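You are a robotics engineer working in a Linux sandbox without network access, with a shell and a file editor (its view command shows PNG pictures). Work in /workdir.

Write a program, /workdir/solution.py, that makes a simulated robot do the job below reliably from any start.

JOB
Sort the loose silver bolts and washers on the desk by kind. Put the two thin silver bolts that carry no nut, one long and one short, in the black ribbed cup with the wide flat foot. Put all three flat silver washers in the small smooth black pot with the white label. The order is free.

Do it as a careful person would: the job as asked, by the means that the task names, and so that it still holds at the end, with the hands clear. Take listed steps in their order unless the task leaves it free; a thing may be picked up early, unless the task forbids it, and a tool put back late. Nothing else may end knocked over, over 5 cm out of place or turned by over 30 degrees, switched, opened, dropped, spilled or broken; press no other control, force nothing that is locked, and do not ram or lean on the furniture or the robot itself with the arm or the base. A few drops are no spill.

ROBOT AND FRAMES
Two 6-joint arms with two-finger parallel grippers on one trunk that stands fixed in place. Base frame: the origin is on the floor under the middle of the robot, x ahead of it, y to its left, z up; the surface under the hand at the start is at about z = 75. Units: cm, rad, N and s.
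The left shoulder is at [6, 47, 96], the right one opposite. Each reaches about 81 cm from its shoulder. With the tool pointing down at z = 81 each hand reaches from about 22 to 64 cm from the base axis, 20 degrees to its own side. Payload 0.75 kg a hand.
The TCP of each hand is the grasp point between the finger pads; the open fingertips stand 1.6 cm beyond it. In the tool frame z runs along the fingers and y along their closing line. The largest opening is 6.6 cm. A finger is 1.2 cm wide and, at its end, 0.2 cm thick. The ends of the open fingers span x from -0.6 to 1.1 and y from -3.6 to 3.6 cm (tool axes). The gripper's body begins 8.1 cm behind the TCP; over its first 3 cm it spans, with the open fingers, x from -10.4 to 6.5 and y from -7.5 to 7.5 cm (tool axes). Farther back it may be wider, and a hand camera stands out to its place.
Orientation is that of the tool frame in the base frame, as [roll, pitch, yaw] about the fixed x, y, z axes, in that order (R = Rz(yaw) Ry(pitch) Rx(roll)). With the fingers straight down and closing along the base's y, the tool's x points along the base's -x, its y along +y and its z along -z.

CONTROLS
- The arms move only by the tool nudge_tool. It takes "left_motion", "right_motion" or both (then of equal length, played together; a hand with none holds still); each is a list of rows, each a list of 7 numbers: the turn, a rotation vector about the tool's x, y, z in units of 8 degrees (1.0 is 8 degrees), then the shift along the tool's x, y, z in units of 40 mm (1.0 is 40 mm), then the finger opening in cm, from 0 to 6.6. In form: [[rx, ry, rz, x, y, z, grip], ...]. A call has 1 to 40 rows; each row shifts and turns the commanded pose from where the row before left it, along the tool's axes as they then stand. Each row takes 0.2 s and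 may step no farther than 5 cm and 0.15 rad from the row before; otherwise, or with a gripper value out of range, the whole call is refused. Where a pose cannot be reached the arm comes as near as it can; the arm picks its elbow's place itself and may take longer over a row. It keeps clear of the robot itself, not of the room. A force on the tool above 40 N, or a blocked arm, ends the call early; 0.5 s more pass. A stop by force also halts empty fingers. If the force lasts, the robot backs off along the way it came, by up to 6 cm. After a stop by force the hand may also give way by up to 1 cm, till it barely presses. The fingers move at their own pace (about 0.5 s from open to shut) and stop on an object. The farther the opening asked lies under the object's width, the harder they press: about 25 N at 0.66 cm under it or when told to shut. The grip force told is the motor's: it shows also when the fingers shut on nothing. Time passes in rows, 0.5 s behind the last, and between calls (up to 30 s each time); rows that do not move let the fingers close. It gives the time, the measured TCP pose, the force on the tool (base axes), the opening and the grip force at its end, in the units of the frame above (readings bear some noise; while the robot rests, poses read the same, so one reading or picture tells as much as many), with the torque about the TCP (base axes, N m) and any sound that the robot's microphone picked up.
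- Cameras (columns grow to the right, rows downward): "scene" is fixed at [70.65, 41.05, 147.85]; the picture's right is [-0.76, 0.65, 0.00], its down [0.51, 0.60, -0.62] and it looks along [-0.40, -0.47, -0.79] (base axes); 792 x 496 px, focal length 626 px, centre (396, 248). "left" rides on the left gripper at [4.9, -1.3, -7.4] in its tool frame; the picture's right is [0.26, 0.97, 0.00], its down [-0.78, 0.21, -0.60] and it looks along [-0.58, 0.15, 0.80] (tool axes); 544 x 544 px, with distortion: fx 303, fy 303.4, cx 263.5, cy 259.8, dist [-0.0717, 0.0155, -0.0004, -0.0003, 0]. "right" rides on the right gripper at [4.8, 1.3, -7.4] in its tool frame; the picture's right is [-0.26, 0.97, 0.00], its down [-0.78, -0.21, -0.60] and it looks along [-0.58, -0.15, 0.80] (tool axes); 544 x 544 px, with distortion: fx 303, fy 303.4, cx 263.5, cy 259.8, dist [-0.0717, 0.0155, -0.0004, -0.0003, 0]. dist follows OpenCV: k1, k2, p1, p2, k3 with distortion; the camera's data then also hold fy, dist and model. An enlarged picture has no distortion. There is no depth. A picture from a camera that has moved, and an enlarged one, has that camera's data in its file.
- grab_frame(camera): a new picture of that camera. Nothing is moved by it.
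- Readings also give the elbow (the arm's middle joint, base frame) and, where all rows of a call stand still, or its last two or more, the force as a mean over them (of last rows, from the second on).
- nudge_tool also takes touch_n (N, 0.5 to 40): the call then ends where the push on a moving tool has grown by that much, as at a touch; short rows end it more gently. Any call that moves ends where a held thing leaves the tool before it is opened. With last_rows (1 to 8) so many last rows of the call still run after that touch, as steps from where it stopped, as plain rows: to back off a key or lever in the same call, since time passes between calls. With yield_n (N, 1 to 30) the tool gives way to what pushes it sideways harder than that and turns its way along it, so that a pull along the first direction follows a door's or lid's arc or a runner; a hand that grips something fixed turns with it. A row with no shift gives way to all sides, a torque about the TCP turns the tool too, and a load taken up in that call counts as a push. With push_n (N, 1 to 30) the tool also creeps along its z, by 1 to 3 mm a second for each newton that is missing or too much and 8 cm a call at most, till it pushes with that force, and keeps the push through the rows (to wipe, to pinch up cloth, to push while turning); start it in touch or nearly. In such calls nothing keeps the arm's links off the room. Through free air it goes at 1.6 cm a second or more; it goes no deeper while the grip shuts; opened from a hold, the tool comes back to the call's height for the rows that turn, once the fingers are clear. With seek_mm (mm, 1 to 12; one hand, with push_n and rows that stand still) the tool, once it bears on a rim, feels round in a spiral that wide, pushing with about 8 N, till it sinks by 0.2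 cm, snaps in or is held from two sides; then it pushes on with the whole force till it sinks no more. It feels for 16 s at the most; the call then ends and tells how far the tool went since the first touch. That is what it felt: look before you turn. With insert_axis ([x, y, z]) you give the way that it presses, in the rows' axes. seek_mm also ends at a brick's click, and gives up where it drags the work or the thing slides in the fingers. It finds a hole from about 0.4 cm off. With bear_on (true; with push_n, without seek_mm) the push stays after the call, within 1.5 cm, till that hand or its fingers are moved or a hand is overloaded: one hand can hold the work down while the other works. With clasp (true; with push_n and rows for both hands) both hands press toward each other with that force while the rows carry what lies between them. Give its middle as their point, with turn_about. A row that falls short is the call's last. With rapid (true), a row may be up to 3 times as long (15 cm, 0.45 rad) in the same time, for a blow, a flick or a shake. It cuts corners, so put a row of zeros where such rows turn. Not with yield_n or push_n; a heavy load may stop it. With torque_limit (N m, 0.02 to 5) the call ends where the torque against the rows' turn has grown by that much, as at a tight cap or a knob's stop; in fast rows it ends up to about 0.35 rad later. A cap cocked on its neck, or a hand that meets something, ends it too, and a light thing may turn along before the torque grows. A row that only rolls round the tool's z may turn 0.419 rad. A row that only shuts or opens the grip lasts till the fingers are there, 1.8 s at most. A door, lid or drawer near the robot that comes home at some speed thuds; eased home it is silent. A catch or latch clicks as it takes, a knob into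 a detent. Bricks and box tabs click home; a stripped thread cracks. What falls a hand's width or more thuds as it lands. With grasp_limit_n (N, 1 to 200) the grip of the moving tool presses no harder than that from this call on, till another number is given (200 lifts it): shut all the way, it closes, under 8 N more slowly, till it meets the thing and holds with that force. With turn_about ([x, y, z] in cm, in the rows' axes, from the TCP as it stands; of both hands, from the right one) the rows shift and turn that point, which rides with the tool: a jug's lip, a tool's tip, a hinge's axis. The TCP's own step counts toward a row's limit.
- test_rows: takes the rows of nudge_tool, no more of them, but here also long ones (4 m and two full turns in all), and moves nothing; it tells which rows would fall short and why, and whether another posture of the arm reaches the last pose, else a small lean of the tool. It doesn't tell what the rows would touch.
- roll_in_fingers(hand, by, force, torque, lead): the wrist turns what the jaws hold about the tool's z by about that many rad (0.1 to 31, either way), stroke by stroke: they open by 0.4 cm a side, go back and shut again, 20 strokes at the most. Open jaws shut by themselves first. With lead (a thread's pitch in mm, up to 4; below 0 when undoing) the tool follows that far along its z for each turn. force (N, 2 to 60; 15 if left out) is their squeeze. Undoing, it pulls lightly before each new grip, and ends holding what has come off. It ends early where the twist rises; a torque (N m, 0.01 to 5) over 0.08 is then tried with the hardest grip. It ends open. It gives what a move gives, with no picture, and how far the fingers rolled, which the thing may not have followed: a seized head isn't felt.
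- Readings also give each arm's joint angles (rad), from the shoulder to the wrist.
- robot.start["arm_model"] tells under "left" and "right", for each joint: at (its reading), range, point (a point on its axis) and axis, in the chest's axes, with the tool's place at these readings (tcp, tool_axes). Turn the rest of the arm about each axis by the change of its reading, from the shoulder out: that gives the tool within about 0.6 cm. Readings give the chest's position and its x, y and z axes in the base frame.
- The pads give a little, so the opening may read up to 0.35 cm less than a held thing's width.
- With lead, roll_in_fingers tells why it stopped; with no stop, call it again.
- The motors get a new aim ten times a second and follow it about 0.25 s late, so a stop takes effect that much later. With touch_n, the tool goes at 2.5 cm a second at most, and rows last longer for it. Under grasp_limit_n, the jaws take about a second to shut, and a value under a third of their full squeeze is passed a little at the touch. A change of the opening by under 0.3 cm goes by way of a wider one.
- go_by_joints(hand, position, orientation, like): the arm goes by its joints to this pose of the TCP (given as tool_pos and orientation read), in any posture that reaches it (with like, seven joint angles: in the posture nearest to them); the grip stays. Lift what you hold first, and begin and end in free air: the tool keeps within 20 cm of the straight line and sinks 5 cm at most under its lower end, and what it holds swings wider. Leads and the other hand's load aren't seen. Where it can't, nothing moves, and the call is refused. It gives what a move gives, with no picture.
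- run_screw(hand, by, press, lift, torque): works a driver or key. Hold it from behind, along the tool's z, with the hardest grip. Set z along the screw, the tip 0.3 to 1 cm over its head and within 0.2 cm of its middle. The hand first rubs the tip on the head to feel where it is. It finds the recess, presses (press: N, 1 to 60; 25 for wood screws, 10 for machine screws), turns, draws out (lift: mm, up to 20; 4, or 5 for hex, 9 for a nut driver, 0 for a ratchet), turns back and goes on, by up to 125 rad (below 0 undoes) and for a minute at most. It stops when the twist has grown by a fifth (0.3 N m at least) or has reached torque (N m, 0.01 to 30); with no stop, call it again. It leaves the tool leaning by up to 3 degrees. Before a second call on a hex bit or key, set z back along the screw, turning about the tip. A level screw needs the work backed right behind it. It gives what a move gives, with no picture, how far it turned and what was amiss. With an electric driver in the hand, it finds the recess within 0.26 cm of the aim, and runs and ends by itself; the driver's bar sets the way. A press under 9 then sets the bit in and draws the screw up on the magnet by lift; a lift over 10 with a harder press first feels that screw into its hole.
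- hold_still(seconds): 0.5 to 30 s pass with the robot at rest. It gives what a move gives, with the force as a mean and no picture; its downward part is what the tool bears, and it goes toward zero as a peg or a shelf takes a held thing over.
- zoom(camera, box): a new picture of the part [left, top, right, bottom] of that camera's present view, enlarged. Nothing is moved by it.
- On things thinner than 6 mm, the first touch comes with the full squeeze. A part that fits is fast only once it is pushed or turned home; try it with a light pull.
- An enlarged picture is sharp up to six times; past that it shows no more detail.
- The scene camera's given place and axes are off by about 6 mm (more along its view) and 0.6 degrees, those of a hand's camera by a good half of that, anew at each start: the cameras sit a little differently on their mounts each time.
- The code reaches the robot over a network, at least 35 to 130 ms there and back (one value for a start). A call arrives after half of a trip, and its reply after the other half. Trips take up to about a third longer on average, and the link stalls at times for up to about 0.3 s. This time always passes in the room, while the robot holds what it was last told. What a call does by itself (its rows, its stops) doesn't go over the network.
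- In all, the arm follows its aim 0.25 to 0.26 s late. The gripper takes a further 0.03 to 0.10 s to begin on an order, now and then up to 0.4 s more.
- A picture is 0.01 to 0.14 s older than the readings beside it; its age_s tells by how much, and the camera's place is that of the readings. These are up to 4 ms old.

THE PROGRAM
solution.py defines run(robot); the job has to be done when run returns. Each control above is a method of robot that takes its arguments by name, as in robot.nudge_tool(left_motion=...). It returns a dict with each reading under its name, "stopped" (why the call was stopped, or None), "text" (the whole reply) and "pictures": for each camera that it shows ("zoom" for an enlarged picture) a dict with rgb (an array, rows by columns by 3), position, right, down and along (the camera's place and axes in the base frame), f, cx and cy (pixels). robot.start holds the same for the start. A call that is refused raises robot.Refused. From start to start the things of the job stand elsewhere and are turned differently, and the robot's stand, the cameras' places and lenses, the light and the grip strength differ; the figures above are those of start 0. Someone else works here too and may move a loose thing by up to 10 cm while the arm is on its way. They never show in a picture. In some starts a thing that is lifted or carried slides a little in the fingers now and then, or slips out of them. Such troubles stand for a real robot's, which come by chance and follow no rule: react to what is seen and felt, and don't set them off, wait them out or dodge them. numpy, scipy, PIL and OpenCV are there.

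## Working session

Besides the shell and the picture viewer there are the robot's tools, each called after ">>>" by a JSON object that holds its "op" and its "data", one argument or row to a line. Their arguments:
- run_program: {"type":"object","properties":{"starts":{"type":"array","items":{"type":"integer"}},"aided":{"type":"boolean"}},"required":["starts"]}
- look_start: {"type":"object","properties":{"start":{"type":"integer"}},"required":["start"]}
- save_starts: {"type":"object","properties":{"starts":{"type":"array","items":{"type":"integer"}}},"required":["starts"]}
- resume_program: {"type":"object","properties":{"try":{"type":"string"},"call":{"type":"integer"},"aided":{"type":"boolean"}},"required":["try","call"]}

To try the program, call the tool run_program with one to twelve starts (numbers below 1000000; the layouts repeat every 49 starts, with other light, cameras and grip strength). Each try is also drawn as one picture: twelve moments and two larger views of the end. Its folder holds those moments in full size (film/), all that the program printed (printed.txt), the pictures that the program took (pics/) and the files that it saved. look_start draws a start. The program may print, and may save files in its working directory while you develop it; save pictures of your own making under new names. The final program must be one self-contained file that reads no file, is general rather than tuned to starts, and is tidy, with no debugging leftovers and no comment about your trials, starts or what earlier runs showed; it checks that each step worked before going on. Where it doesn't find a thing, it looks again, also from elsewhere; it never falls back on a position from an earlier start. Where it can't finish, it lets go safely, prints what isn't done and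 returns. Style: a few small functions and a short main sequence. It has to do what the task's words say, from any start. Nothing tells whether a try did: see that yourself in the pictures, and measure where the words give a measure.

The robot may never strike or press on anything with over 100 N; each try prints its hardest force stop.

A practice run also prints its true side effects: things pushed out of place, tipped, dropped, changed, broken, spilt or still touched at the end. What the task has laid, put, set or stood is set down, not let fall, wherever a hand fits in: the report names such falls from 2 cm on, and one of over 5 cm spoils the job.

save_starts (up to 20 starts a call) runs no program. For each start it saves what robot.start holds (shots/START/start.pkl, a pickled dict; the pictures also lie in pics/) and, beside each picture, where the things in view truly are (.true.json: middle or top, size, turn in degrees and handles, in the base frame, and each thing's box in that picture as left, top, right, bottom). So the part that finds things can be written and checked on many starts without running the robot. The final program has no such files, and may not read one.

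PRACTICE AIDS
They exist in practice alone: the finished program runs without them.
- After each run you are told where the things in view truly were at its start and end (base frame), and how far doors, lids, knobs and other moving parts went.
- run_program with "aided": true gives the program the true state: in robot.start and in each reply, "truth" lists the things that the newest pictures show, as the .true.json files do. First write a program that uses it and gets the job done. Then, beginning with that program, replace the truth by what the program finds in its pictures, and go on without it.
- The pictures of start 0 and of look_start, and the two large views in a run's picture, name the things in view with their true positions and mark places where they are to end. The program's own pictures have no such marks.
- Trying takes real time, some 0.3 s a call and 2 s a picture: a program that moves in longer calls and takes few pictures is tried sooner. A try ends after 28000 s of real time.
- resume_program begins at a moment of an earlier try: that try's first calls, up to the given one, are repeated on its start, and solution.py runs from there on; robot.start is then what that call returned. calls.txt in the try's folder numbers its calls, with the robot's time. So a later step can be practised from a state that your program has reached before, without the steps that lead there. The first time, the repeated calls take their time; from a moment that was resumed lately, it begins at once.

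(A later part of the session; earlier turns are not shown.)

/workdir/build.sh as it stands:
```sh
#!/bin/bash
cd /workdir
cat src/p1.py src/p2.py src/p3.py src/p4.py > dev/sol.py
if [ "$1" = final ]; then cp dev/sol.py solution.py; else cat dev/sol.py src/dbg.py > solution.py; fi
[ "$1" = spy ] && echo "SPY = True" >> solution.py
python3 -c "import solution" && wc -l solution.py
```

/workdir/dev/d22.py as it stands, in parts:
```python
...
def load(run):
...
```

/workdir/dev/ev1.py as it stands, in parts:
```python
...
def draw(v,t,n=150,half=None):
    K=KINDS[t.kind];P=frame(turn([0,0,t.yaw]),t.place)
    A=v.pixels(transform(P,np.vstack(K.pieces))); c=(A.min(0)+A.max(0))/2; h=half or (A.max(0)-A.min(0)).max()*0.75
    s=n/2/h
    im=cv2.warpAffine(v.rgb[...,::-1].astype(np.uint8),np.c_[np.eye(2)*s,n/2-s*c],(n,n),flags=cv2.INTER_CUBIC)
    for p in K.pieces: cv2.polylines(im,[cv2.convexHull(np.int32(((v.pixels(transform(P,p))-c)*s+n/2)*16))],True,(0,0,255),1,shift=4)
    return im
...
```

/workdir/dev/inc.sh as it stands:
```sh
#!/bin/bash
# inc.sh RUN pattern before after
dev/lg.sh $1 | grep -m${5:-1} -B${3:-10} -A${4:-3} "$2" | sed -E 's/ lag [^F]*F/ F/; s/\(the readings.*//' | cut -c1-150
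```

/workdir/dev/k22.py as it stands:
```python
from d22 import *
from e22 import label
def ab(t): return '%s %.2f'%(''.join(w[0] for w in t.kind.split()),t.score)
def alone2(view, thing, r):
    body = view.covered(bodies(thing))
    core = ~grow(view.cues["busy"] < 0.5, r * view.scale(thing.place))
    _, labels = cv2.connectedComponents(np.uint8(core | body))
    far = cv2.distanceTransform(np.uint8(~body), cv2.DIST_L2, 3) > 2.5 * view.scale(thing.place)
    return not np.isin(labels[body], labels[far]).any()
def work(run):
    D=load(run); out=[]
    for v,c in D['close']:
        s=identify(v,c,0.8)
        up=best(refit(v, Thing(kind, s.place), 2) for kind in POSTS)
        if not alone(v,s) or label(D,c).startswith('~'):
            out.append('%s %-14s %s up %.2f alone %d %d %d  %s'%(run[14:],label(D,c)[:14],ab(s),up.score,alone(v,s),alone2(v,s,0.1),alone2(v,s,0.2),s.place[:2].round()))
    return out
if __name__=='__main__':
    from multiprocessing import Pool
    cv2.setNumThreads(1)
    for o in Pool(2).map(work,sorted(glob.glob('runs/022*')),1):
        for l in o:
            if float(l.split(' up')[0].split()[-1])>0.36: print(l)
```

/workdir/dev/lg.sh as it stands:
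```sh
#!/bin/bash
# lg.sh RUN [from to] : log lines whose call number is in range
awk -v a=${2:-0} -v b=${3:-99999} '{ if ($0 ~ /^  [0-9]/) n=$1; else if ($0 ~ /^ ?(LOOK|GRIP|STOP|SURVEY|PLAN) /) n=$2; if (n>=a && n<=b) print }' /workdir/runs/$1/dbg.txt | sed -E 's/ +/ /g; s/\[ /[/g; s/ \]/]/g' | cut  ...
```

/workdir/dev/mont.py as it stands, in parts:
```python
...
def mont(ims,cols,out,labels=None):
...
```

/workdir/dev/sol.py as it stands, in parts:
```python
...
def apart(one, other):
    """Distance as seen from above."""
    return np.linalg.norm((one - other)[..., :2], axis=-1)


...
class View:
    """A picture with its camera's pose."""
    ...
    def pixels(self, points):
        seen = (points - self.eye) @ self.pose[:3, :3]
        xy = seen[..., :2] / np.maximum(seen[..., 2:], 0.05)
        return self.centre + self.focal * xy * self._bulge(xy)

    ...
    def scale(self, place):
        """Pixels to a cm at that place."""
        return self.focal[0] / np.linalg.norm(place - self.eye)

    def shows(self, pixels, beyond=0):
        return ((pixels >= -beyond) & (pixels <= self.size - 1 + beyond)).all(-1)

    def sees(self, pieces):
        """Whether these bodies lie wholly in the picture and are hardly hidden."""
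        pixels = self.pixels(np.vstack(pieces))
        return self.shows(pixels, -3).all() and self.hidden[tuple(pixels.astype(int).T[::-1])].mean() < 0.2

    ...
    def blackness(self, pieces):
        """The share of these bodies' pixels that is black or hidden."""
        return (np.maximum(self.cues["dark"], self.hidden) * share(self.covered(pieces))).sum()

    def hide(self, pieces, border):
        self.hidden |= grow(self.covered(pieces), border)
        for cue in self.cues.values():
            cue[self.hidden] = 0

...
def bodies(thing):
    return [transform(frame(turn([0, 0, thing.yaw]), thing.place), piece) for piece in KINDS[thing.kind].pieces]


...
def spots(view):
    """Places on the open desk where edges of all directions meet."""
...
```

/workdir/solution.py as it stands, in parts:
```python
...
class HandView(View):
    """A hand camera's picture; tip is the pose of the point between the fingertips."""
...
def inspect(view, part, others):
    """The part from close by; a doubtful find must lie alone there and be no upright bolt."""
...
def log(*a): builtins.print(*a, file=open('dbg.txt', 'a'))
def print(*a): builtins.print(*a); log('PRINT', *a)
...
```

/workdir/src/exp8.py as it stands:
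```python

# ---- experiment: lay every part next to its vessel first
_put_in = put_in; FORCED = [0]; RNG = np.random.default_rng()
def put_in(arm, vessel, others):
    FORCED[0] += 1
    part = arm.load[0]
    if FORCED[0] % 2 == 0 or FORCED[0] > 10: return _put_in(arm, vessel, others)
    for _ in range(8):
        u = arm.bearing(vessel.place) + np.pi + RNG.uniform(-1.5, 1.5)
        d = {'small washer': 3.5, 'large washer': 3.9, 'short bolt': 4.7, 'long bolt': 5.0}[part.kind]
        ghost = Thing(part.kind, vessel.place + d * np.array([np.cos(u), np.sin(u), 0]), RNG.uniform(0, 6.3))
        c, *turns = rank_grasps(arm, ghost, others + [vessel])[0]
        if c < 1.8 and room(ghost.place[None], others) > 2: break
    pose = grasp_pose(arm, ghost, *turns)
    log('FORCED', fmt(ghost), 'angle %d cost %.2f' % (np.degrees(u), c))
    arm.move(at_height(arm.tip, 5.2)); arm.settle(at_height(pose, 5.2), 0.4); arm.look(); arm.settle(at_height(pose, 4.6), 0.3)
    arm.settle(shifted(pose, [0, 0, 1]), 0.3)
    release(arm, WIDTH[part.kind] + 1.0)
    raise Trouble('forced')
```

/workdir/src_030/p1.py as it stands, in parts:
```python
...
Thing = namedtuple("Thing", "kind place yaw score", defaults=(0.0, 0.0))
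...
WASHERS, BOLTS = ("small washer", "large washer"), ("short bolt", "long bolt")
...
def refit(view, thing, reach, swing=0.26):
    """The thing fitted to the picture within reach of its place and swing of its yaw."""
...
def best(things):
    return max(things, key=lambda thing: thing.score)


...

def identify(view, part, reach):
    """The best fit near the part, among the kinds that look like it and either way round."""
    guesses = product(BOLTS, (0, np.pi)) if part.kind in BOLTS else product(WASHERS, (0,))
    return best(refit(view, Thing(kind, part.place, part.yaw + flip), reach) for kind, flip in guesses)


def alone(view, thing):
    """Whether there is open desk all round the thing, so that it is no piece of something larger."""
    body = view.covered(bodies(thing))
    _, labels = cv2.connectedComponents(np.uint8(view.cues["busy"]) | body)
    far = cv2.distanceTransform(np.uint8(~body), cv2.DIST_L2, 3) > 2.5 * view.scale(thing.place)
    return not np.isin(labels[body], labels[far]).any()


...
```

View /workdir/dev/a.png

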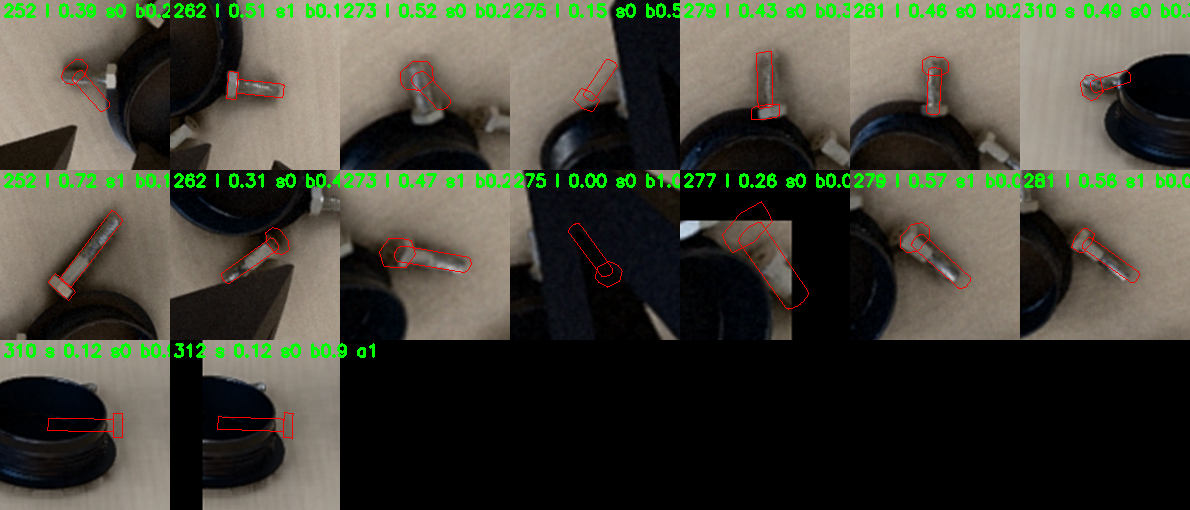

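```bash
cd /workdir && python3 - <<'E'
def span(f,a,b,new):
    s=open(f).read(); i=s.index(a); j=s.index(b,i); open(f,'w').write(s[:i]+new+s[j:])
span('src/p1.py','def identify(','def alone(','''def identify(view, part, reach):
    """The best fit near the part, among the kinds that look like it and turned any way."""
    kinds = BOLTS if part.kind in BOLTS else WASHERS
    return best(refit(view, part._replace(kind=kind), reach, np.pi) for kind in kinds)


''')
E
./build.sh; cat src/exp8.py >> solution.py; export OMP_NUM_THREADS=1; python3 dev/k22.py; cat > dev/k32.py <<'E'
from d22 import *
L={e['n']:e for e in pickle.load(open('runs/031_start405/log.pkl','rb'))}
for n in (252,262):
    e=L[n]; v=HandView(e['pic'],e['tip'],e['mount'],e['width'])
    p=Thing('short bolt',np.array([38.5,23.11,75]),1.0,0.5)
    print(identify(v,p,0.8))
    try: print(inspect(v,p,[Thing('cup',np.array([42.17,19.61,75]),0,.9)]))
    except Unfit as x: print(x)
E
python3 dev/k32.py
```

```text
1114 solution.py
147 ~big silver bo sb 0.42 up 0.71 alone 1 1 1  [ 60. -30.]
153 ~big silver bo sb 0.43 up 0.74 alone 1 1 1  [ 55. -35.]
153 ~medium spanne sb 0.40 up 0.48 alone 0 0 0  [ 55. -19.]
159 ~big silver bo sb 0.50 up 0.75 alone 1 1 1  [ 55. -25.]
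159 ~medium spanne lb 0.38 up 0.29 alone 0 0 0  [58. -9.]
17 ~big silver bo sb 0.46 up 0.73 alone 1 1 1  [ 50. -36.]
17 ~cross screwdr sb 0.40 up 0.17 alone 0 0 0  [ 72. -26.]
198 ~big silver bo lb 0.50 up 0.72 alone 1 1 1  [ 50. -35.]
198 ~cross screwdr lb 0.40 up 0.13 alone 0 0 0  [ 72. -27.]
198 ~cross screwdr lb 0.39 up 0.34 alone 0 0 0  [ 72. -22.]
200 ~vented contro sb 0.53 up 0.25 alone 0 0 0  [56. 26.]
200 ~big silver bo sb 0.46 up 0.71 alone 1 1 1  [ 56. -31.]
200 ~medium spanne sb 0.37 up 0.48 alone 0 0 0  [ 57. -14.]
203 ~big silver bo sb 0.41 up 0.72 alone 1 1 1  [ 55. -37.]
204 ~long six-mill lb 0.58 up 0.47 alone 1 1 1  [39. 25.]
204 ~yellow bolt   sb 0.37 up 0.97 alone 1 1 1  [ 57. -25.]
204 ~big silver bo sb 0.51 up 0.77 alone 1 1 1  [ 61. -32.]
204 ~medium spanne lb 0.38 up 0.58 alone 0 0 0  [ 62. -14.]
215 ~big silver bo sb 0.43 up 0.75 alone 1 1 1  [ 49. -36.]
215 ~cross screwdr lb 0.40 up 0.19 alone 0 0 0  [ 71. -22.]
51 ~big silver bo sb 0.46 up 0.72 alone 1 1 1  [ 50. -35.]
51 ~cross screwdr lb 0.43 up 0.22 alone 0 0 0  [ 72. -28.]
Thing(kind='short bolt', place=array([38.57, 22.73, 75.  ]), yaw=np.float64(2.6626073464102027), score=0.4980038106441498)
Thing(kind='short bolt', place=array([38.57, 22.73, 75.  ]), yaw=np.float64(2.6626073464102027), score=0.4980038106441498)
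Thing(kind='short bolt', place=array([38.53, 22.67, 75.  ]), yaw=np.float64(2.877607346410203), score=0.619665265083313)
Thing(kind='short bolt', place=array([38.53, 22.67, 75.  ]), yaw=np.float64(2.877607346410203), score=0.619665265083313)
```

>>> {"op": "run_program", "data": {
  "starts": [405,401,396],
  "aided": true
}}

```text
start 405: the program ran to its end; ended at 1037 s after 430 calls; force stops 0; side effects: none; picture: runs/032_start405/film.png
truly, at the start (base frame, cm): long six-millimetre bolt middle [36.9, 15.2, 75.4], turned -94.0 degrees; ribbed end cap middle [48.2, 16.9, 76.2], turned 10.0 degrees; short six-millimetre bolt middle [30.1, 1.5, 75.4], turned 116.0 degrees; eight-millimetre washer middle [31.3, -10.1, 75.1], turned -132.0 degrees; small black pot middle [50.6, -9.9, 76.7], turned 124.0 degrees; six-millimetre washer middle [28.5, -12.1, 75.1], turned 104.0 degrees; six-millimetre washer middle [38.3, -25.4, 75.1], turned 175.0 degrees; yellow bolt middle [51.5, -29.0, 76.8], turned -78.0 degrees; yellow nut middle [51.5, -29.0, 76.4], turned -78.0 degrees; vented controller lid middle [55.9, 27.8, 78.4], turned -61.0 degrees; big silver bolt middle [55.0, -35.0, 77.1], turned -78.0 degrees; black controller box middle [56.6, 28.1, 76.6], turned -69.0 degrees; big silver nut middle [55.0, -35.0, 76.5], turned -78.0 degrees; medium spanner middle [63.0, -22.0, 75.4], turned -28.0 degrees
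truly, at the end (base frame, cm): long six-millimetre bolt middle [47.9, 16.5, 75.8], turned -26.0 degrees; ribbed end cap middle [48.2, 16.9, 76.2], turned 9.0 degrees; short six-millimetre bolt middle [49.0, 17.0, 75.8], turned 158.0 degrees; eight-millimetre washer middle [50.6, -10.0, 75.8], turned -97.0 degrees; small black pot middle [50.6, -10.0, 76.7], turned 123.0 degrees; six-millimetre washer middle [50.6, -10.1, 75.6], turned 143.0 degrees
truly, parts that move: controller power button slides from 0 (shut) to 2 (open) mm: -0 at the start, -0 to -0 on the way, -0 at the end
Looking again: forced
Looking again: forced
Looking again: forced
Looking again: forced
Looking again: forced

start 401: the program ran to its end; ended at 1345 s after 561 calls; force stops 1, the hardest at 40 N; side effects: none; picture: runs/032_start401/film.png
truly, at the start (base frame, cm): long six-millimetre bolt middle [35.7, 10.2, 75.4], turned -17.0 degrees; ribbed end cap middle [48.2, 16.5, 76.2], turned -108.0 degrees; short six-millimetre bolt middle [29.3, 3.6, 75.4], turned 60.0 degrees; eight-millimetre washer middle [26.5, -1.3, 75.1], turned -6.0 degrees; small black pot middle [59.2, -4.4, 76.7], turned -103.0 degrees; six-millimetre washer middle [23.8, -18.6, 75.1], turned 42.0 degrees; six-millimetre washer middle [37.5, -21.1, 75.1], turned -8.0 degrees; yellow bolt middle [51.5, -29.0, 76.8], turned -78.0 degrees; yellow nut middle [51.5, -29.0, 76.4], turned -78.0 degrees; vented controller lid middle [55.9, 27.8, 78.4], turned -61.0 degrees; big silver bolt middle [55.0, -35.0, 77.1], turned -78.0 degrees; big silver nut middle [55.0, -35.0, 76.5], turned -78.0 degrees; black controller box middle [56.6, 28.1, 76.6], turned -69.0 degrees; medium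 spanner middle [63.0, -22.0, 75.4], turned -28.0 degrees; green circuit board middle [63.0, -45.0, 76.0], turned -82.0 degrees
truly, at the end (base frame, cm): long six-millimetre bolt middle [48.2, 16.9, 76.2], turned -36.0 degrees; ribbed end cap middle [48.2, 16.5, 76.2], turned -108.0 degrees; short six-millimetre bolt middle [48.9, 15.8, 75.8], turned 170.0 degrees; eight-millimetre washer middle [61.2, -2.3, 75.5], turned 23.0 degrees; small black pot middle [60.7, -2.9, 76.7], turned -105.0 degrees; six-millimetre washer middle [60.9, -2.9, 75.7], turned 52.0 degrees; six-millimetre washer middle [59.8, -3.8, 75.5], turned -98.0 degrees; yellow bolt middle [51.5, -29.0, 76.8], turned -78.0 degrees; yellow nut middle [51.5, -29.0, 76.4], turned -78.0 degrees
truly, parts that move: touch pad slides from 0 (shut) to 1 (open) mm: -0 at the start, -0 to -0 on the way, -0 at the end; controller power button slides from 0 (shut) to 2 (open) mm: -0 at the start, -0 to -0 on the way, -0 at the end
Looking again: forced
Looking again: forced
Looking again: the right arm stopped in row 6 (right hand): the held thing left the tool; the commanded pose is now the measured one
Looking again: forced
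Looking again: the right arm stopped in row 5 (right hand): the force on the tool passed its limit at 40 N (the readings are from after the stop); the commanded pose is now the measured one
Looking again: the right arm stopped in row 6 (right hand): the held thing left the tool; the commanded pose is now the measured one

start 396: the program ran to its end; ended at 1016 s after 432 calls; force stops 0; side effects: none; picture: runs/032_start396/film.png
truly, at the start (base frame, cm): long six-millimetre bolt middle [35.2, 27.3, 75.4], turned -157.0 degrees; ribbed end cap middle [57.1, 14.8, 76.2], turned -20.0 degrees; short six-millimetre bolt middle [27.6, 10.1, 75.4], turned 133.0 degrees; eight-millimetre washer middle [32.8, 4.1, 75.1], turned 57.0 degrees; small black pot middle [48.2, -17.6, 76.7], turned 153.0 degrees; six-millimetre washer middle [27.0, -11.8, 75.1], turned -15.0 degrees; six-millimetre washer middle [34.3, -19.3, 75.1], turned -154.0 degrees; yellow bolt middle [51.5, -24.0, 76.8], turned -78.0 degrees; yellow nut middle [51.5, -24.0, 76.4], turned -78.0 degrees; big silver bolt middle [55.0, -30.0, 77.1], turned -78.0 degrees; big silver nut middle [55.0, -30.0, 76.5], turned -78.0 degrees; medium spanner middle [63.0, -17.0, 75.4], turned -28.0 degrees
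truly, at the end (base frame, cm): long six-millimetre bolt middle [57.3, 14.3, 75.8], turned 142.0 degrees; ribbed end cap middle [57.1, 14.7, 76.2], turned -20.0 degrees; short six-millimetre bolt middle [57.4, 15.5, 75.8], turned 155.0 degrees; eight-millimetre washer middle [48.5, -18.2, 75.5], turned 19.0 degrees; small black pot middle [49.0, -17.9, 76.7], turned 150.0 degrees; six-millimetre washer middle [45.4, -16.0, 75.1], turned 16.0 degrees; six-millimetre washer middle [45.8, -15.8, 75.2], turned 167.0 degrees
truly, parts that move: controller power button slides from 0 (shut) to 2 (open) mm: -0 at the start, -0 to -0 on the way, -0 at the end
Looking again: forced
Looking again: the right arm stopped in row 11 (right hand): the held thing left the tool; the commanded pose is now the measured one
Looking again: forced
Looking again: forced
Looking again: forced
Not done: 2 of the parts for the pot not seen going in
```

```bash
cd /workdir; dev/inc.sh 032_start401 "force on the tool" 14 6 1; echo; dev/lg.sh 032_start396 | grep -E "FORCED|PRINT|SURVEY|PICKED|PUT|^ (small|large)" | cut -c1-80 | paste - - | tail -24
```

```text
 PLAN 355 right [-25. 6.15 -26.81]
 356 r goal [57.18 -3.83 82.5] lean 30 err [-0.09 0.08 -0.09] [-0.1 0.2 -0.1] F [-12.8, -12.6, 2.3] w 3.0
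 LOOK 357 right q 0.80 A 0 0.8 0.8 bias [-3.32 1.26 -2.29] [0.53 -0.88 -0.38] tip [57.62 -3.55 82.15]
 SIGHT small washer [57.05 -3.66 75.] 0 0.68 moved [0.1 0.17 0.]
 PLAN 358 right [-30. 6.26 -33.8]
 359 r goal [57.3 -3.69 80.] lean 34 err [0.1 0.14 0.09] [0.2 -0. 0.2] F [4.5, 5.1, 6.0] w 3.0
 360 r goal [57.3 -3.69 77.28] lean 34 err [0.26 0.22 0.7] [0.6 -0.6 0.2] F [1.1, 0.0, 8.0] w 3.0
 361 r goal [57.3 -3.69 77.28] lean 34 err [0.17 0.24 0.66] [0.3 -0.6 0.4] F [-10.9, -11.8, 9.0] w 3.02
 362 r goal [57.3 -3.69 77.28] lean 34 err [0.26 0.2 0.66] [0.2 -0.8 0.2] F [4.2, 5.4, 12.1] w 3.02
 363 r goal [57.3 -3.69 77.28] lean 34 err [0.11 0.21 0.56] [0.1 -0.6 0.1] F [-6.9, -6.9, 12.2] w 3.04
 364 r goal [57.3 -3.69 77.28] lean 34 err [0.22 0.28 0.5] [0.1 -0.8 0.8] F [10.1, 13.8, 15.0] w 3.04
 365 r goal [57.3 -3.69 77.28] lean 34 err [0.12 0.07 0.38] [-0. -0.3 -0.] F [-1.0, -0.9, 15.3] w 3.04
 LOOK 366 right q 0.77 A 0 0.77 0.76 bias [-3.14 0.47 -2.61] [0.65 -0.9 -0.09] tip [57.53 -3.64 78.01]
 SIGHT small washer [57.03 -3.73 75.] 0 0.72 moved [-0.01 -0.07 0.]
STOP 367 stopped in row 5 (right hand): the force on the tool passed its limit at 40 N 
PRINT Looking again: the right arm stopped in row 5 (right hand): the force on the tool passed its limit at 40 N 
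 368 r goal [57.61 -3.6 82.5] lean 35 err [-0.47 -0.13 -1.2] [0.5 1.7 -1.] F [-2.2, -2.6, -9.0] w 3.0
 369 r goal [17.65 -20.9 101.91] lean 3 err [-0.63 -0.24 -0.24] [0.7 0.5 -0.6] F [7.1, 14.5, 3.1] w 3.0
SURVEY 376 
 cup [48.28 16.37 75.] 0 0.95 
 pot [60.72 -3.04 75.] 0 0.76 

SURVEY 19 	 small washer [26.63 -10.84 75.] 0 0.89 
 small washer [34.09 -18.54 75.] 0 0.89 	 large washer [32.61 5.39 75.] 0 0.87 
PICKED long bolt [35.1 29.17 75.] -157 0.89	FORCED long bolt [52.9 14.26 75.] 89 0.00 angle 203 cost 1.04
PRINT Looking again: forced	SURVEY 59 
 small washer [26.63 -10.84 75.] 0 0.89 	 small washer [34.09 -18.54 75.] 0 0.89 
 large washer [32.61 5.39 75.] 0 0.87 	PICKED small washer [26.63 -10.84 75.] 0 0.89
PRINT Looking again: the right arm stopped in row 11 (right hand): the held thin	SURVEY 101 
 small washer [34.09 -18.54 75.] 0 0.89 	 large washer [32.61 5.39 75.] 0 0.87 
PICKED small washer [34.09 -18.54 75.] 0 0.89	FORCED small washer [45.2 -14.78 75.] 312 0.00 angle 143 cost 0.83
PRINT Looking again: forced	SURVEY 139 
 large washer [32.61 5.39 75.] 0 0.87 	PICKED large washer [32.61 5.39 75.] 0 0.87
PUT pot [48.83 -17.23 75.] 0 0.75	PICKED short bolt [27.36 11.5 75.] 132 0.70
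FORCED short bolt [57.84 20.93 75.] 356 0.00 angle 85 cost 1.16	PRINT Looking again: forced
SURVEY 211 	PICKED long bolt [52.96 14.39 75.] 92 0.60
PUT cup [57.38 16.13 75.] 0 0.77	SURVEY 249 
SURVEY 298 	PICKED short bolt [58.53 20.6 75.] 171 0.45
FORCED short bolt [52.95 17.54 75.] 82 0.00 angle 161 cost 1.09	PRINT Looking again: forced
SURVEY 340 	PICKED short bolt [52.93 17.59 75.] 79 0.52
PUT cup [57.52 16.19 75.] 0 0.84	SURVEY 383 
SURVEY 432 	PRINT Not done: 2 of the parts for the pot not seen going in
```

```bash
cd /workdir && dev/lg.sh 032_start396 | grep -A6 "SURVEY 432"; cat > dev/k33.py <<'E'
from d22 import *
L=pickle.load(open('runs/032_start396/log.pkl','rb'))
hv=lambda e: HandView(e['pic'],e['tip'],e['mount'],e['width']) if e.get('tag')=='look' else View(e['pic'])
ims=[];lab=[]
for kind,pl in (('small washer',[45.4,-15.1,75]),):
  pl=np.array(pl)
  for e in L:
    if 383<e['n']<=432 and (e.get('tag')=='look' or e['box']):
        v=hv(e)
        if v.shows(v.pixels(pl)) and v.scale(pl)>8:
            v.hide(bodies(Thing('pot',np.array([48.83,-17.23,75]))),4)
            f=refit(v,Thing(kind,pl),1.5,np.pi)
            ims.append(draw(v,f,170,4*v.scale(f.place))); lab.append('%d %s %.2f s%d b%.1f a%d'%(e['n'],e['cam'][0],f.score,v.sees(bodies(f)),v.blackness(bodies(f)),alone(v,f)))
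            print(lab[-1],f.place,int(np.degrees(f.yaw)),[round(float(apart(s,pl)),1) for s in spots(v) if apart(s,pl)<3])
mont(ims,7,'dev/a.png',lab)
E
OMP_NUM_THREADS=1 python3 dev/k33.py
```

```text
SURVEY 432 
 cup [57.41 16.08 75.] 0 0.86 
 pot [48.83 -17.23 75.] 0 0.75 
 thin post [51.56 -23.47 75.] 0 0.83 
 thick post [54.94 -29.51 75.] 0 0.79 
 spanner ring [56.39 -12.71 75.] 0 0.46 
 short bolt [45.28 -14.64 75.] 43 0.39
392 l 0.43 s1 b0.1 a1 [ 45.75 -15.18  75.  ] 0 []
398 l 0.45 s1 b0.0 a0 [ 45.71 -15.4   75.  ] 0 [0.8]
408 r 0.00 s0 b1.0 a1 [ 45.7  -15.54  75.  ] 0 []
412 r 0.25 s1 b0.0 a0 [ 45.71 -15.14  75.  ] 0 [0.7]
414 r 0.24 s1 b0.0 a1 [ 45.63 -15.09  75.  ] 0 [0.7]
416 r 0.45 s1 b0.0 a1 [ 45.54 -15.14  75.  ] 0 [0.4]
420 r 0.37 s0 b0.1 a1 [ 45.73 -15.23  75.  ] 0 [0.2]
422 r 0.38 s0 b0.2 a1 [ 45.31 -15.22  75.  ] 0 [0.6]
429 s 0.29 s0 b0.5 a1 [ 45.32 -15.19  75.  ] 0 [0.6]
```

View /workdir/dev/a.png

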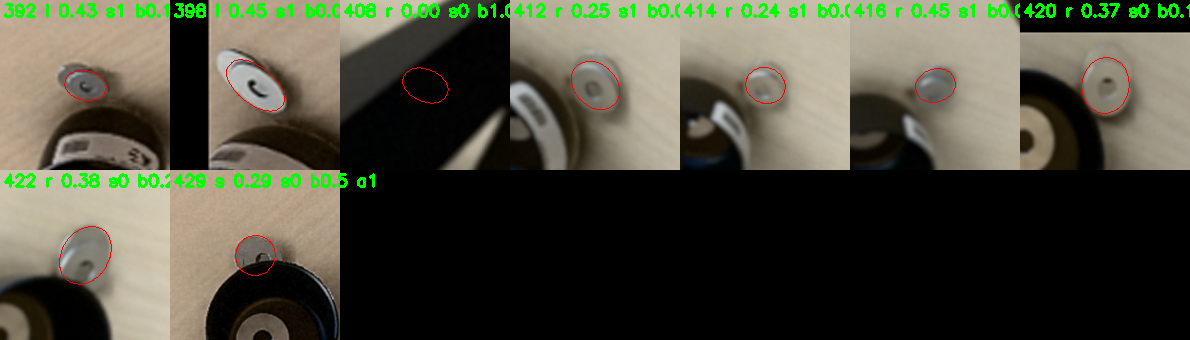

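```bash
cd /workdir && ./build.sh && tail -3 solution.py
```

```text
1114 solution.py
    except Exception: print(traceback.format_exc())
    log('CPU', time.process_time() - t)
    pickle.dump(LOG, open('log.pkl', 'wb'))
```

>>> {"op": "run_program", "data": {
  "starts": [408,397,400,402,404,406,407,409,410,411],
  "aided": true
}}

```text
start 408: the program ran to its end; ended at 657 s after 317 calls; force stops 0; side effects: none; picture: runs/033_start408/film.png
truly, at the start (base frame, cm): long six-millimetre bolt middle [39.2, 21.0, 75.4], turned 138.0 degrees; ribbed end cap middle [58.1, 4.4, 76.2], turned -10.0 degrees; short six-millimetre bolt middle [25.0, 7.4, 75.4], turned 125.0 degrees; eight-millimetre washer middle [31.2, -0.1, 75.1], turned -167.0 degrees; small black pot middle [54.2, -8.1, 76.7], turned -174.0 degrees; six-millimetre washer middle [24.2, -11.5, 75.1], turned -73.0 degrees; six-millimetre washer middle [42.0, -17.8, 75.1], turned 15.0 degrees; vented controller lid middle [55.9, 27.8, 78.4], turned -61.0 degrees; black controller box middle [56.6, 28.1, 76.6], turned -69.0 degrees; yellow bolt middle [51.5, -29.0, 76.8], turned -78.0 degrees; yellow nut middle [51.5, -29.0, 76.4], turned -78.0 degrees; big silver bolt middle [55.0, -35.0, 77.1], turned -78.0 degrees; big silver nut middle [55.0, -35.0, 76.5], turned -78.0 degrees; medium spanner middle [63.0, -22.0, 75.4], turned -28.0 degrees
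truly, at the end (base frame, cm): long six-millimetre bolt middle [58.9, 4.7, 75.8], turned 146.0 degrees; ribbed end cap middle [58.1, 4.4, 76.2], turned -10.0 degrees; short six-millimetre bolt middle [58.0, 4.2, 75.8], turned 136.0 degrees; eight-millimetre washer middle [54.2, -7.7, 75.7], turned -96.0 degrees; small black pot middle [54.0, -8.0, 76.7], turned -175.0 degrees; six-millimetre washer middle [54.4, -7.7, 75.8], turned -35.0 degrees
truly, parts that move: controller power button slides from 0 (shut) to 2 (open) mm: -0 at the start, -0 to -0 on the way, -0 at the end; touch pad slides from 0 (shut) to 1 (open) mm: -0 at the start, -0 to -0 on the way, -0 at the end
Looking again: the right arm stopped in row 7 (right hand): the held thing left the tool; the commanded pose is now the measured one
Looking again: the right arm stopped in row 1 (right hand): the held thing left the tool; the commanded pose is now the measured one
Looking again: the right arm stopped in row 10 (right hand): the held thing left the tool; the commanded pose is now the measured one

start 397: the program ran to its end; ended at 356 s after 182 calls; force stops 0; side effects: none; picture: runs/033_start397/film.png
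truly, at the start (base frame, cm): long six-millimetre bolt middle [46.0, 23.5, 75.4], turned 21.0 degrees; ribbed end cap middle [55.5, 6.7, 76.2], turned 26.0 degrees; short six-millimetre bolt middle [27.8, 17.8, 75.4], turned 118.0 degrees; eight-millimetre washer middle [36.3, -2.6, 75.1], turned 126.0 degrees; small black pot middle [50.3, -11.3, 76.7], turned -173.0 degrees; six-millimetre washer middle [28.0, -10.5, 75.1], turned -62.0 degrees; six-millimetre washer middle [38.8, -18.7, 75.1], turned 55.0 degrees; yellow bolt middle [51.5, -29.0, 76.8], turned -78.0 degrees; yellow nut middle [51.5, -29.0, 76.4], turned -78.0 degrees; vented controller lid middle [55.9, 27.8, 78.4], turned -61.0 degrees; big silver bolt middle [55.0, -35.0, 77.1], turned -78.0 degrees; big silver nut middle [55.0, -35.0, 76.5], turned -78.0 degrees; black controller box middle [56.6, 28.1, 76.6], turned -69.0 degrees; medium spanner middle [63.0, -22.0, 75.4], turned -28.0 degrees
truly, at the end (base frame, cm): long six-millimetre bolt middle [56.0, 7.8, 75.8], turned -38.0 degrees; ribbed end cap middle [55.5, 6.7, 76.2], turned 26.0 degrees; short six-millimetre bolt middle [56.2, 6.3, 75.8], turned 142.0 degrees; eight-millimetre washer middle [50.0, -11.5, 75.7], turned 176.0 degrees; small black pot middle [50.3, -11.3, 76.7], turned -174.0 degrees; six-millimetre washer middle [50.3, -11.2, 75.8], turned -21.0 degrees

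start 400: the program ran to its end; ended at 475 s after 249 calls; force stops 0; side effects: none; picture: runs/033_start400/film.png
truly, at the start (base frame, cm): long six-millimetre bolt middle [40.0, 25.5, 75.4], turned 147.0 degrees; ribbed end cap middle [59.5, 18.8, 76.2], turned 19.0 degrees; short six-millimetre bolt middle [32.5, 15.0, 75.4], turned -89.0 degrees; eight-millimetre washer middle [36.0, 3.7, 75.1], turned 9.0 degrees; small black pot middle [52.3, 4.0, 76.7], turned 105.0 degrees; six-millimetre washer middle [28.5, -8.2, 75.1], turned -59.0 degrees; six-millimetre washer middle [44.2, -21.2, 75.1], turned 67.0 degrees; yellow bolt middle [56.5, -24.0, 76.8], turned -78.0 degrees; yellow nut middle [56.5, -24.0, 76.4], turned -78.0 degrees; vented controller lid middle [60.9, 32.8, 78.4], turned -61.0 degrees; big silver bolt middle [60.0, -30.0, 77.1], turned -78.0 degrees; big silver nut middle [60.0, -30.0, 76.5], turned -78.0 degrees; black controller box middle [61.6, 33.1, 76.6], turned -69.0 degrees; medium spanner middle [68.0, -17.0, 75.4], turned -28.0 degrees
truly, at the end (base frame, cm): long six-millimetre bolt middle [59.2, 18.3, 75.8], turned 169.0 degrees; ribbed end cap middle [59.2, 18.7, 76.2], turned 20.0 degrees; short six-millimetre bolt middle [59.5, 19.6, 75.8], turned -12.0 degrees; eight-millimetre washer middle [52.4, 4.6, 75.7], turned -28.0 degrees; small black pot middle [52.0, 4.8, 76.7], turned 103.0 degrees; six-millimetre washer middle [52.2, 4.6, 75.8], turned -29.0 degrees; six-millimetre washer middle [52.6, 4.2, 75.5], turned 92.0 degrees
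Looking again: the left arm stopped in row 6 (left hand): the held thing left the tool; the commanded pose is now the measured one

start 402: the program ran to its end; ended at 403 s after 209 calls; force stops 0; side effects: none; picture: runs/033_start402/film.png
truly, at the start (base frame, cm): long six-millimetre bolt middle [39.1, 13.0, 75.4], turned -1.0 degrees; ribbed end cap middle [48.8, 3.7, 76.2], turned 170.0 degrees; short six-millimetre bolt middle [25.1, 11.6, 75.4], turned 44.0 degrees; eight-millimetre washer middle [35.7, 5.1, 75.1], turned -94.0 degrees; small black pot middle [59.5, 4.8, 76.7], turned 11.0 degrees; six-millimetre washer middle [25.6, -1.8, 75.1], turned -109.0 degrees; six-millimetre washer middle [37.4, -11.5, 75.1], turned -98.0 degrees; vented controller lid middle [55.9, 37.8, 78.4], turned -61.0 degrees; black controller box middle [56.6, 38.1, 76.6], turned -69.0 degrees; yellow bolt middle [51.5, -19.0, 76.8], turned -78.0 degrees; yellow nut middle [51.5, -19.0, 76.4], turned -78.0 degrees; short five-millimetre bolt middle [50.2, 59.2, 75.3], turned -50.0 degrees; big silver bolt middle [55.0, -25.0, 77.1], turned -78.0 degrees; big silver nut middle [55.0, -25.0, 76.5], turned -78.0 degrees
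truly, at the end (base frame, cm): long six-millimetre bolt middle [48.4, 4.2, 75.8], turned -46.0 degrees; ribbed end cap middle [48.8, 3.7, 76.2], turned 170.0 degrees; short six-millimetre bolt middle [47.9, 2.7, 75.8], turned 120.0 degrees; eight-millimetre washer middle [60.0, 4.1, 75.7], turned -144.0 degrees; small black pot middle [59.4, 4.8, 76.7], turned 10.0 degrees; six-millimetre washer middle [59.9, 4.4, 75.8], turned -145.0 degrees; yellow bolt middle [51.5, -19.0, 76.8], turned -78.0 degrees; yellow nut middle [51.5, -19.0, 76.4], turned -78.0 degrees
truly, parts that move: touch pad slides from 0 (shut) to 1 (open) mm: -0 at the start, -0 to -0 on the way, -0 at the end

start 404: the program ran to its end; ended at 363 s after 182 calls; force stops 0; side effects: none; picture: runs/033_start404/film.png
truly, at the start (base frame, cm): long six-millimetre bolt middle [38.8, 16.0, 75.4], turned -7.0 degrees; ribbed end cap middle [61.4, 13.4, 76.2], turned -24.0 degrees; short six-millimetre bolt middle [23.3, 11.4, 75.4], turned -82.0 degrees; eight-millimetre washer middle [30.5, 6.8, 75.1], turned 43.0 degrees; small black pot middle [47.7, 3.0, 76.7], turned -134.0 degrees; six-millimetre washer middle [31.5, -10.3, 75.1], turned 144.0 degrees; six-millimetre washer middle [42.6, -16.6, 75.1], turned -122.0 degrees; vented controller lid middle [55.9, 37.8, 78.4], turned -61.0 degrees; black controller box middle [56.6, 38.1, 76.6], turned -69.0 degrees; yellow bolt middle [51.5, -19.0, 76.8], turned -78.0 degrees; yellow nut middle [51.5, -19.0, 76.4], turned -78.0 degrees; big silver bolt middle [55.0, -25.0, 77.1], turned -78.0 degrees; big silver nut middle [55.0, -25.0, 76.5], turned -78.0 degrees
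truly, at the end (base frame, cm): long six-millimetre bolt middle [61.1, 13.6, 75.8], turned -45.0 degrees; ribbed end cap middle [61.4, 13.4, 76.2], turned -24.0 degrees; short six-millimetre bolt middle [60.6, 12.4, 75.8], turned -43.0 degrees; small black pot middle [47.5, 2.7, 76.7], turned -135.0 degrees; yellow bolt middle [51.5, -19.0, 76.8], turned -78.0 degrees; yellow nut middle [51.5, -19.0, 76.4], turned -78.0 degrees
truly, parts that move: touch pad slides from 0 (shut) to 1 (open) mm: -0 at the start, -0 to -0 on the way, -0 at the end

start 406: the program ran to its end; ended at 474 s after 242 calls; force stops 0; side effects: none; picture: runs/033_start406/film.png
truly, at the start (base frame, cm): long six-millimetre bolt middle [48.7, 18.6, 75.4], turned -160.0 degrees; ribbed end cap middle [56.0, -6.9, 76.2], turned 8.0 degrees; short six-millimetre bolt middle [40.3, 4.5, 75.4], turned 154.0 degrees; eight-millimetre washer middle [32.3, 0.2, 75.1], turned 56.0 degrees; small black pot middle [54.4, -15.8, 76.7], turned -160.0 degrees; six-millimetre washer middle [40.4, -5.8, 75.1], turned -100.0 degrees; six-millimetre washer middle [48.1, -20.6, 75.1], turned -82.0 degrees; yellow bolt middle [56.5, -29.0, 76.8], turned -78.0 degrees; yellow nut middle [56.5, -29.0, 76.4], turned -78.0 degrees; big silver bolt middle [60.0, -35.0, 77.1], turned -78.0 degrees; big silver nut middle [60.0, -35.0, 76.5], turned -78.0 degrees; vented controller lid middle [60.9, 27.8, 78.4], turned -61.0 degrees; black controller box middle [61.6, 28.1, 76.6], turned -69.0 degrees; medium spanner middle [68.0, -22.0, 75.4], turned -28.0 degrees
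truly, at the end (base frame, cm): long six-millimetre bolt middle [56.9, -6.8, 75.8], turned -120.0 degrees; ribbed end cap middle [56.0, -6.9, 76.2], turned 8.0 degrees; short six-millimetre bolt middle [54.8, -5.9, 75.8], turned 28.0 degrees; eight-millimetre washer middle [54.4, -15.8, 75.8], turned 79.0 degrees; small black pot middle [54.4, -15.8, 76.7], turned -160.0 degrees

start 407: the program ran to its end; ended at 346 s after 177 calls; force stops 0; side effects: none; picture: runs/033_start407/film.png
truly, at the start (base frame, cm): long six-millimetre bolt middle [42.7, 25.8, 75.4], turned 87.0 degrees; ribbed end cap middle [48.7, 12.3, 76.2], turned 106.0 degrees; short six-millimetre bolt middle [28.4, 14.5, 75.4], turned 13.0 degrees; eight-millimetre washer middle [27.0, 0.4, 75.1], turned -151.0 degrees; small black pot middle [52.8, -3.7, 76.7], turned -51.0 degrees; six-millimetre washer middle [34.7, -12.6, 75.1], turned 92.0 degrees; six-millimetre washer middle [44.0, -16.7, 75.1], turned 88.0 degrees; vented controller lid middle [55.9, 27.8, 78.4], turned -61.0 degrees; black controller box middle [56.6, 28.1, 76.6], turned -69.0 degrees; yellow bolt middle [51.5, -29.0, 76.8], turned -78.0 degrees; yellow nut middle [51.5, -29.0, 76.4], turned -78.0 degrees
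truly, at the end (base frame, cm): long six-millimetre bolt middle [49.4, 12.2, 75.8], turned 143.0 degrees; ribbed end cap middle [48.7, 12.3, 76.2], turned 106.0 degrees; short six-millimetre bolt middle [48.3, 11.8, 75.8], turned -26.0 degrees; eight-millimetre washer middle [52.6, -3.5, 75.8], turned -108.0 degrees; small black pot middle [52.5, -3.7, 76.7], turned -51.0 degrees; yellow bolt middle [51.5, -29.0, 76.8], turned -78.0 degrees
truly, parts that move: controller power button slides from 0 (shut) to 2 (open) mm: -0 at the start, -0 to -0 on the way, -0 at the end

start 409: the program ran to its end; ended at 577 s after 273 calls; force stops 0; side effects: none; picture: runs/033_start409/film.png
truly, at the start (base frame, cm): long six-millimetre bolt middle [37.7, 9.8, 75.4], turned -99.0 degrees; ribbed end cap middle [44.4, 7.5, 76.2], turned 112.0 degrees; short six-millimetre bolt middle [32.6, 1.7, 75.4], turned -23.0 degrees; eight-millimetre washer middle [32.2, -3.5, 75.1], turned -106.0 degrees; small black pot middle [47.9, -3.7, 76.7], turned -114.0 degrees; six-millimetre washer middle [31.2, -16.8, 75.1], turned 107.0 degrees; six-millimetre washer middle [41.8, -25.3, 75.1], turned 143.0 degrees; yellow bolt middle [46.5, -29.0, 76.8], turned -78.0 degrees; yellow nut middle [46.5, -29.0, 76.4], turned -78.0 degrees; medium spanner middle [58.0, -22.0, 75.4], turned -28.0 degrees; vented controller lid middle [50.9, 27.8, 78.4], turned -61.0 degrees; black controller box middle [51.6, 28.1, 76.6], turned -69.0 degrees
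truly, at the end (base frame, cm): long six-millimetre bolt middle [44.2, 7.0, 75.8], turned -41.0 degrees; ribbed end cap middle [44.4, 7.5, 76.2], turned 112.0 degrees; short six-millimetre bolt middle [44.9, 7.6, 75.8], turned -41.0 degrees; eight-millimetre washer middle [48.0, -3.3, 75.8], turned -60.0 degrees; small black pot middle [47.7, -3.7, 76.7], turned -114.0 degrees; six-millimetre washer middle [47.4, -3.2, 75.6], turned 172.0 degrees; yellow bolt middle [46.5, -29.0, 76.8], turned -78.0 degrees; yellow nut middle [46.5, -29.0, 76.4], turned -78.0 degrees; controller power button middle [47.8, 31.0, 76.8], slid to -0.0 (shut 0.0, open 0.2); vented controller lid middle [50.9, 27.8, 78.4], turned -61.0 degrees
truly, parts that move: controller power button slides from 0 (shut) to 2 (open) mm: -0 at the start, -0 to -0 on the way, -0 at the end; touch pad slides from 0 (shut) to 1 (open) mm: -0 at the start, -0 to -0 on the way, -0 at the end
Looking again: the right arm stopped in row 7 (right hand): the held thing left the tool; the commanded pose is now the measured one
Looking again: the right arm stopped in row 11 (right hand): the held thing left the tool; the commanded pose is now the measured one
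Not done: 1 of the parts for the pot not seen going in

start 410: the program ran to its end; ended at 359 s after 186 calls; force stops 0; side effects: none; picture: runs/033_start410/film.png
truly, at the start (base frame, cm): long six-millimetre bolt middle [42.0, 15.0, 75.4], turned 59.0 degrees; ribbed end cap middle [51.4, -1.9, 76.2], turned -161.0 degrees; short six-millimetre bolt middle [25.5, 6.8, 75.4], turned -15.0 degrees; eight-millimetre washer middle [27.8, -3.8, 75.1], turned -65.0 degrees; small black pot middle [51.8, -14.4, 76.7], turned 155.0 degrees; six-millimetre washer middle [33.2, -10.5, 75.1], turned -173.0 degrees; six-millimetre washer middle [36.4, -21.1, 75.1], turned -133.0 degrees; yellow bolt middle [51.5, -34.0, 76.8], turned -78.0 degrees; yellow nut middle [51.5, -34.0, 76.4], turned -78.0 degrees; medium spanner middle [63.0, -27.0, 75.4], turned -28.0 degrees; vented controller lid middle [55.9, 22.8, 78.4], turned -61.0 degrees; black controller box middle [56.6, 23.1, 76.6], turned -69.0 degrees
truly, at the end (base frame, cm): long six-millimetre bolt middle [52.1, -1.9, 76.3], turned 129.0 degrees; ribbed end cap middle [51.4, -1.9, 76.2], turned -161.0 degrees; short six-millimetre bolt middle [51.4, -2.5, 75.8], turned 57.0 degrees; eight-millimetre washer middle [51.7, -14.6, 75.7], turned -42.0 degrees; small black pot middle [51.8, -14.5, 76.7], turned 155.0 degrees; six-millimetre washer middle [51.8, -14.6, 75.8], turned -132.0 degrees

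start 411: the program ran to its end; ended at 326 s after 173 calls; force stops 0; side effects: none; picture: runs/033_start411/film.png
truly, at the start (base frame, cm): long six-millimetre bolt middle [36.7, 18.4, 75.4], turned 103.0 degrees; ribbed end cap middle [43.9, 15.1, 76.2], turned 85.0 degrees; short six-millimetre bolt middle [34.5, -1.3, 75.4], turned 65.0 degrees; eight-millimetre washer middle [32.4, -4.8, 75.1], turned -92.0 degrees; small black pot middle [45.1, -9.3, 76.7], turned 81.0 degrees; six-millimetre washer middle [27.1, -11.2, 75.1], turned 40.0 degrees; six-millimetre washer middle [41.2, -25.8, 75.1], turned -51.0 degrees; vented controller lid middle [50.9, 27.8, 78.4], turned -61.0 degrees; black controller box middle [51.6, 28.1, 76.6], turned -69.0 degrees; yellow bolt middle [46.5, -29.0, 76.8], turned -78.0 degrees; yellow nut middle [46.5, -29.0, 76.4], turned -78.0 degrees; big silver bolt middle [50.0, -35.0, 77.1], turned -78.0 degrees; big silver nut middle [50.0, -35.0, 76.5], turned -78.0 degrees; medium spanner middle [58.0, -22.0, 75.4], turned -28.0 degrees; short five-millimetre bolt middle [45.2, 49.2, 75.3], turned -50.0 degrees
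truly, at the end (base frame, cm): long six-millimetre bolt middle [43.9, 15.3, 75.8], turned 141.0 degrees; ribbed end cap middle [43.9, 15.1, 76.2], turned 85.0 degrees; short six-millimetre bolt middle [44.3, 14.9, 76.7], turned 143.0 degrees; eight-millimetre washer middle [44.8, -9.5, 75.5], turned -62.0 degrees; small black pot middle [45.1, -9.3, 76.7], turned 81.0 degrees; six-millimetre washer middle [45.1, -9.3, 75.8], turned 91.0 degrees; yellow bolt middle [46.5, -29.0, 76.8], turned -78.0 degrees; yellow nut middle [46.5, -29.0, 76.4], turned -78.0 degrees; vented controller lid middle [50.9, 27.8, 78.4], turned -61.0 degrees; black controller box middle [51.6, 28.1, 76.6], turned -69.0 degrees
```

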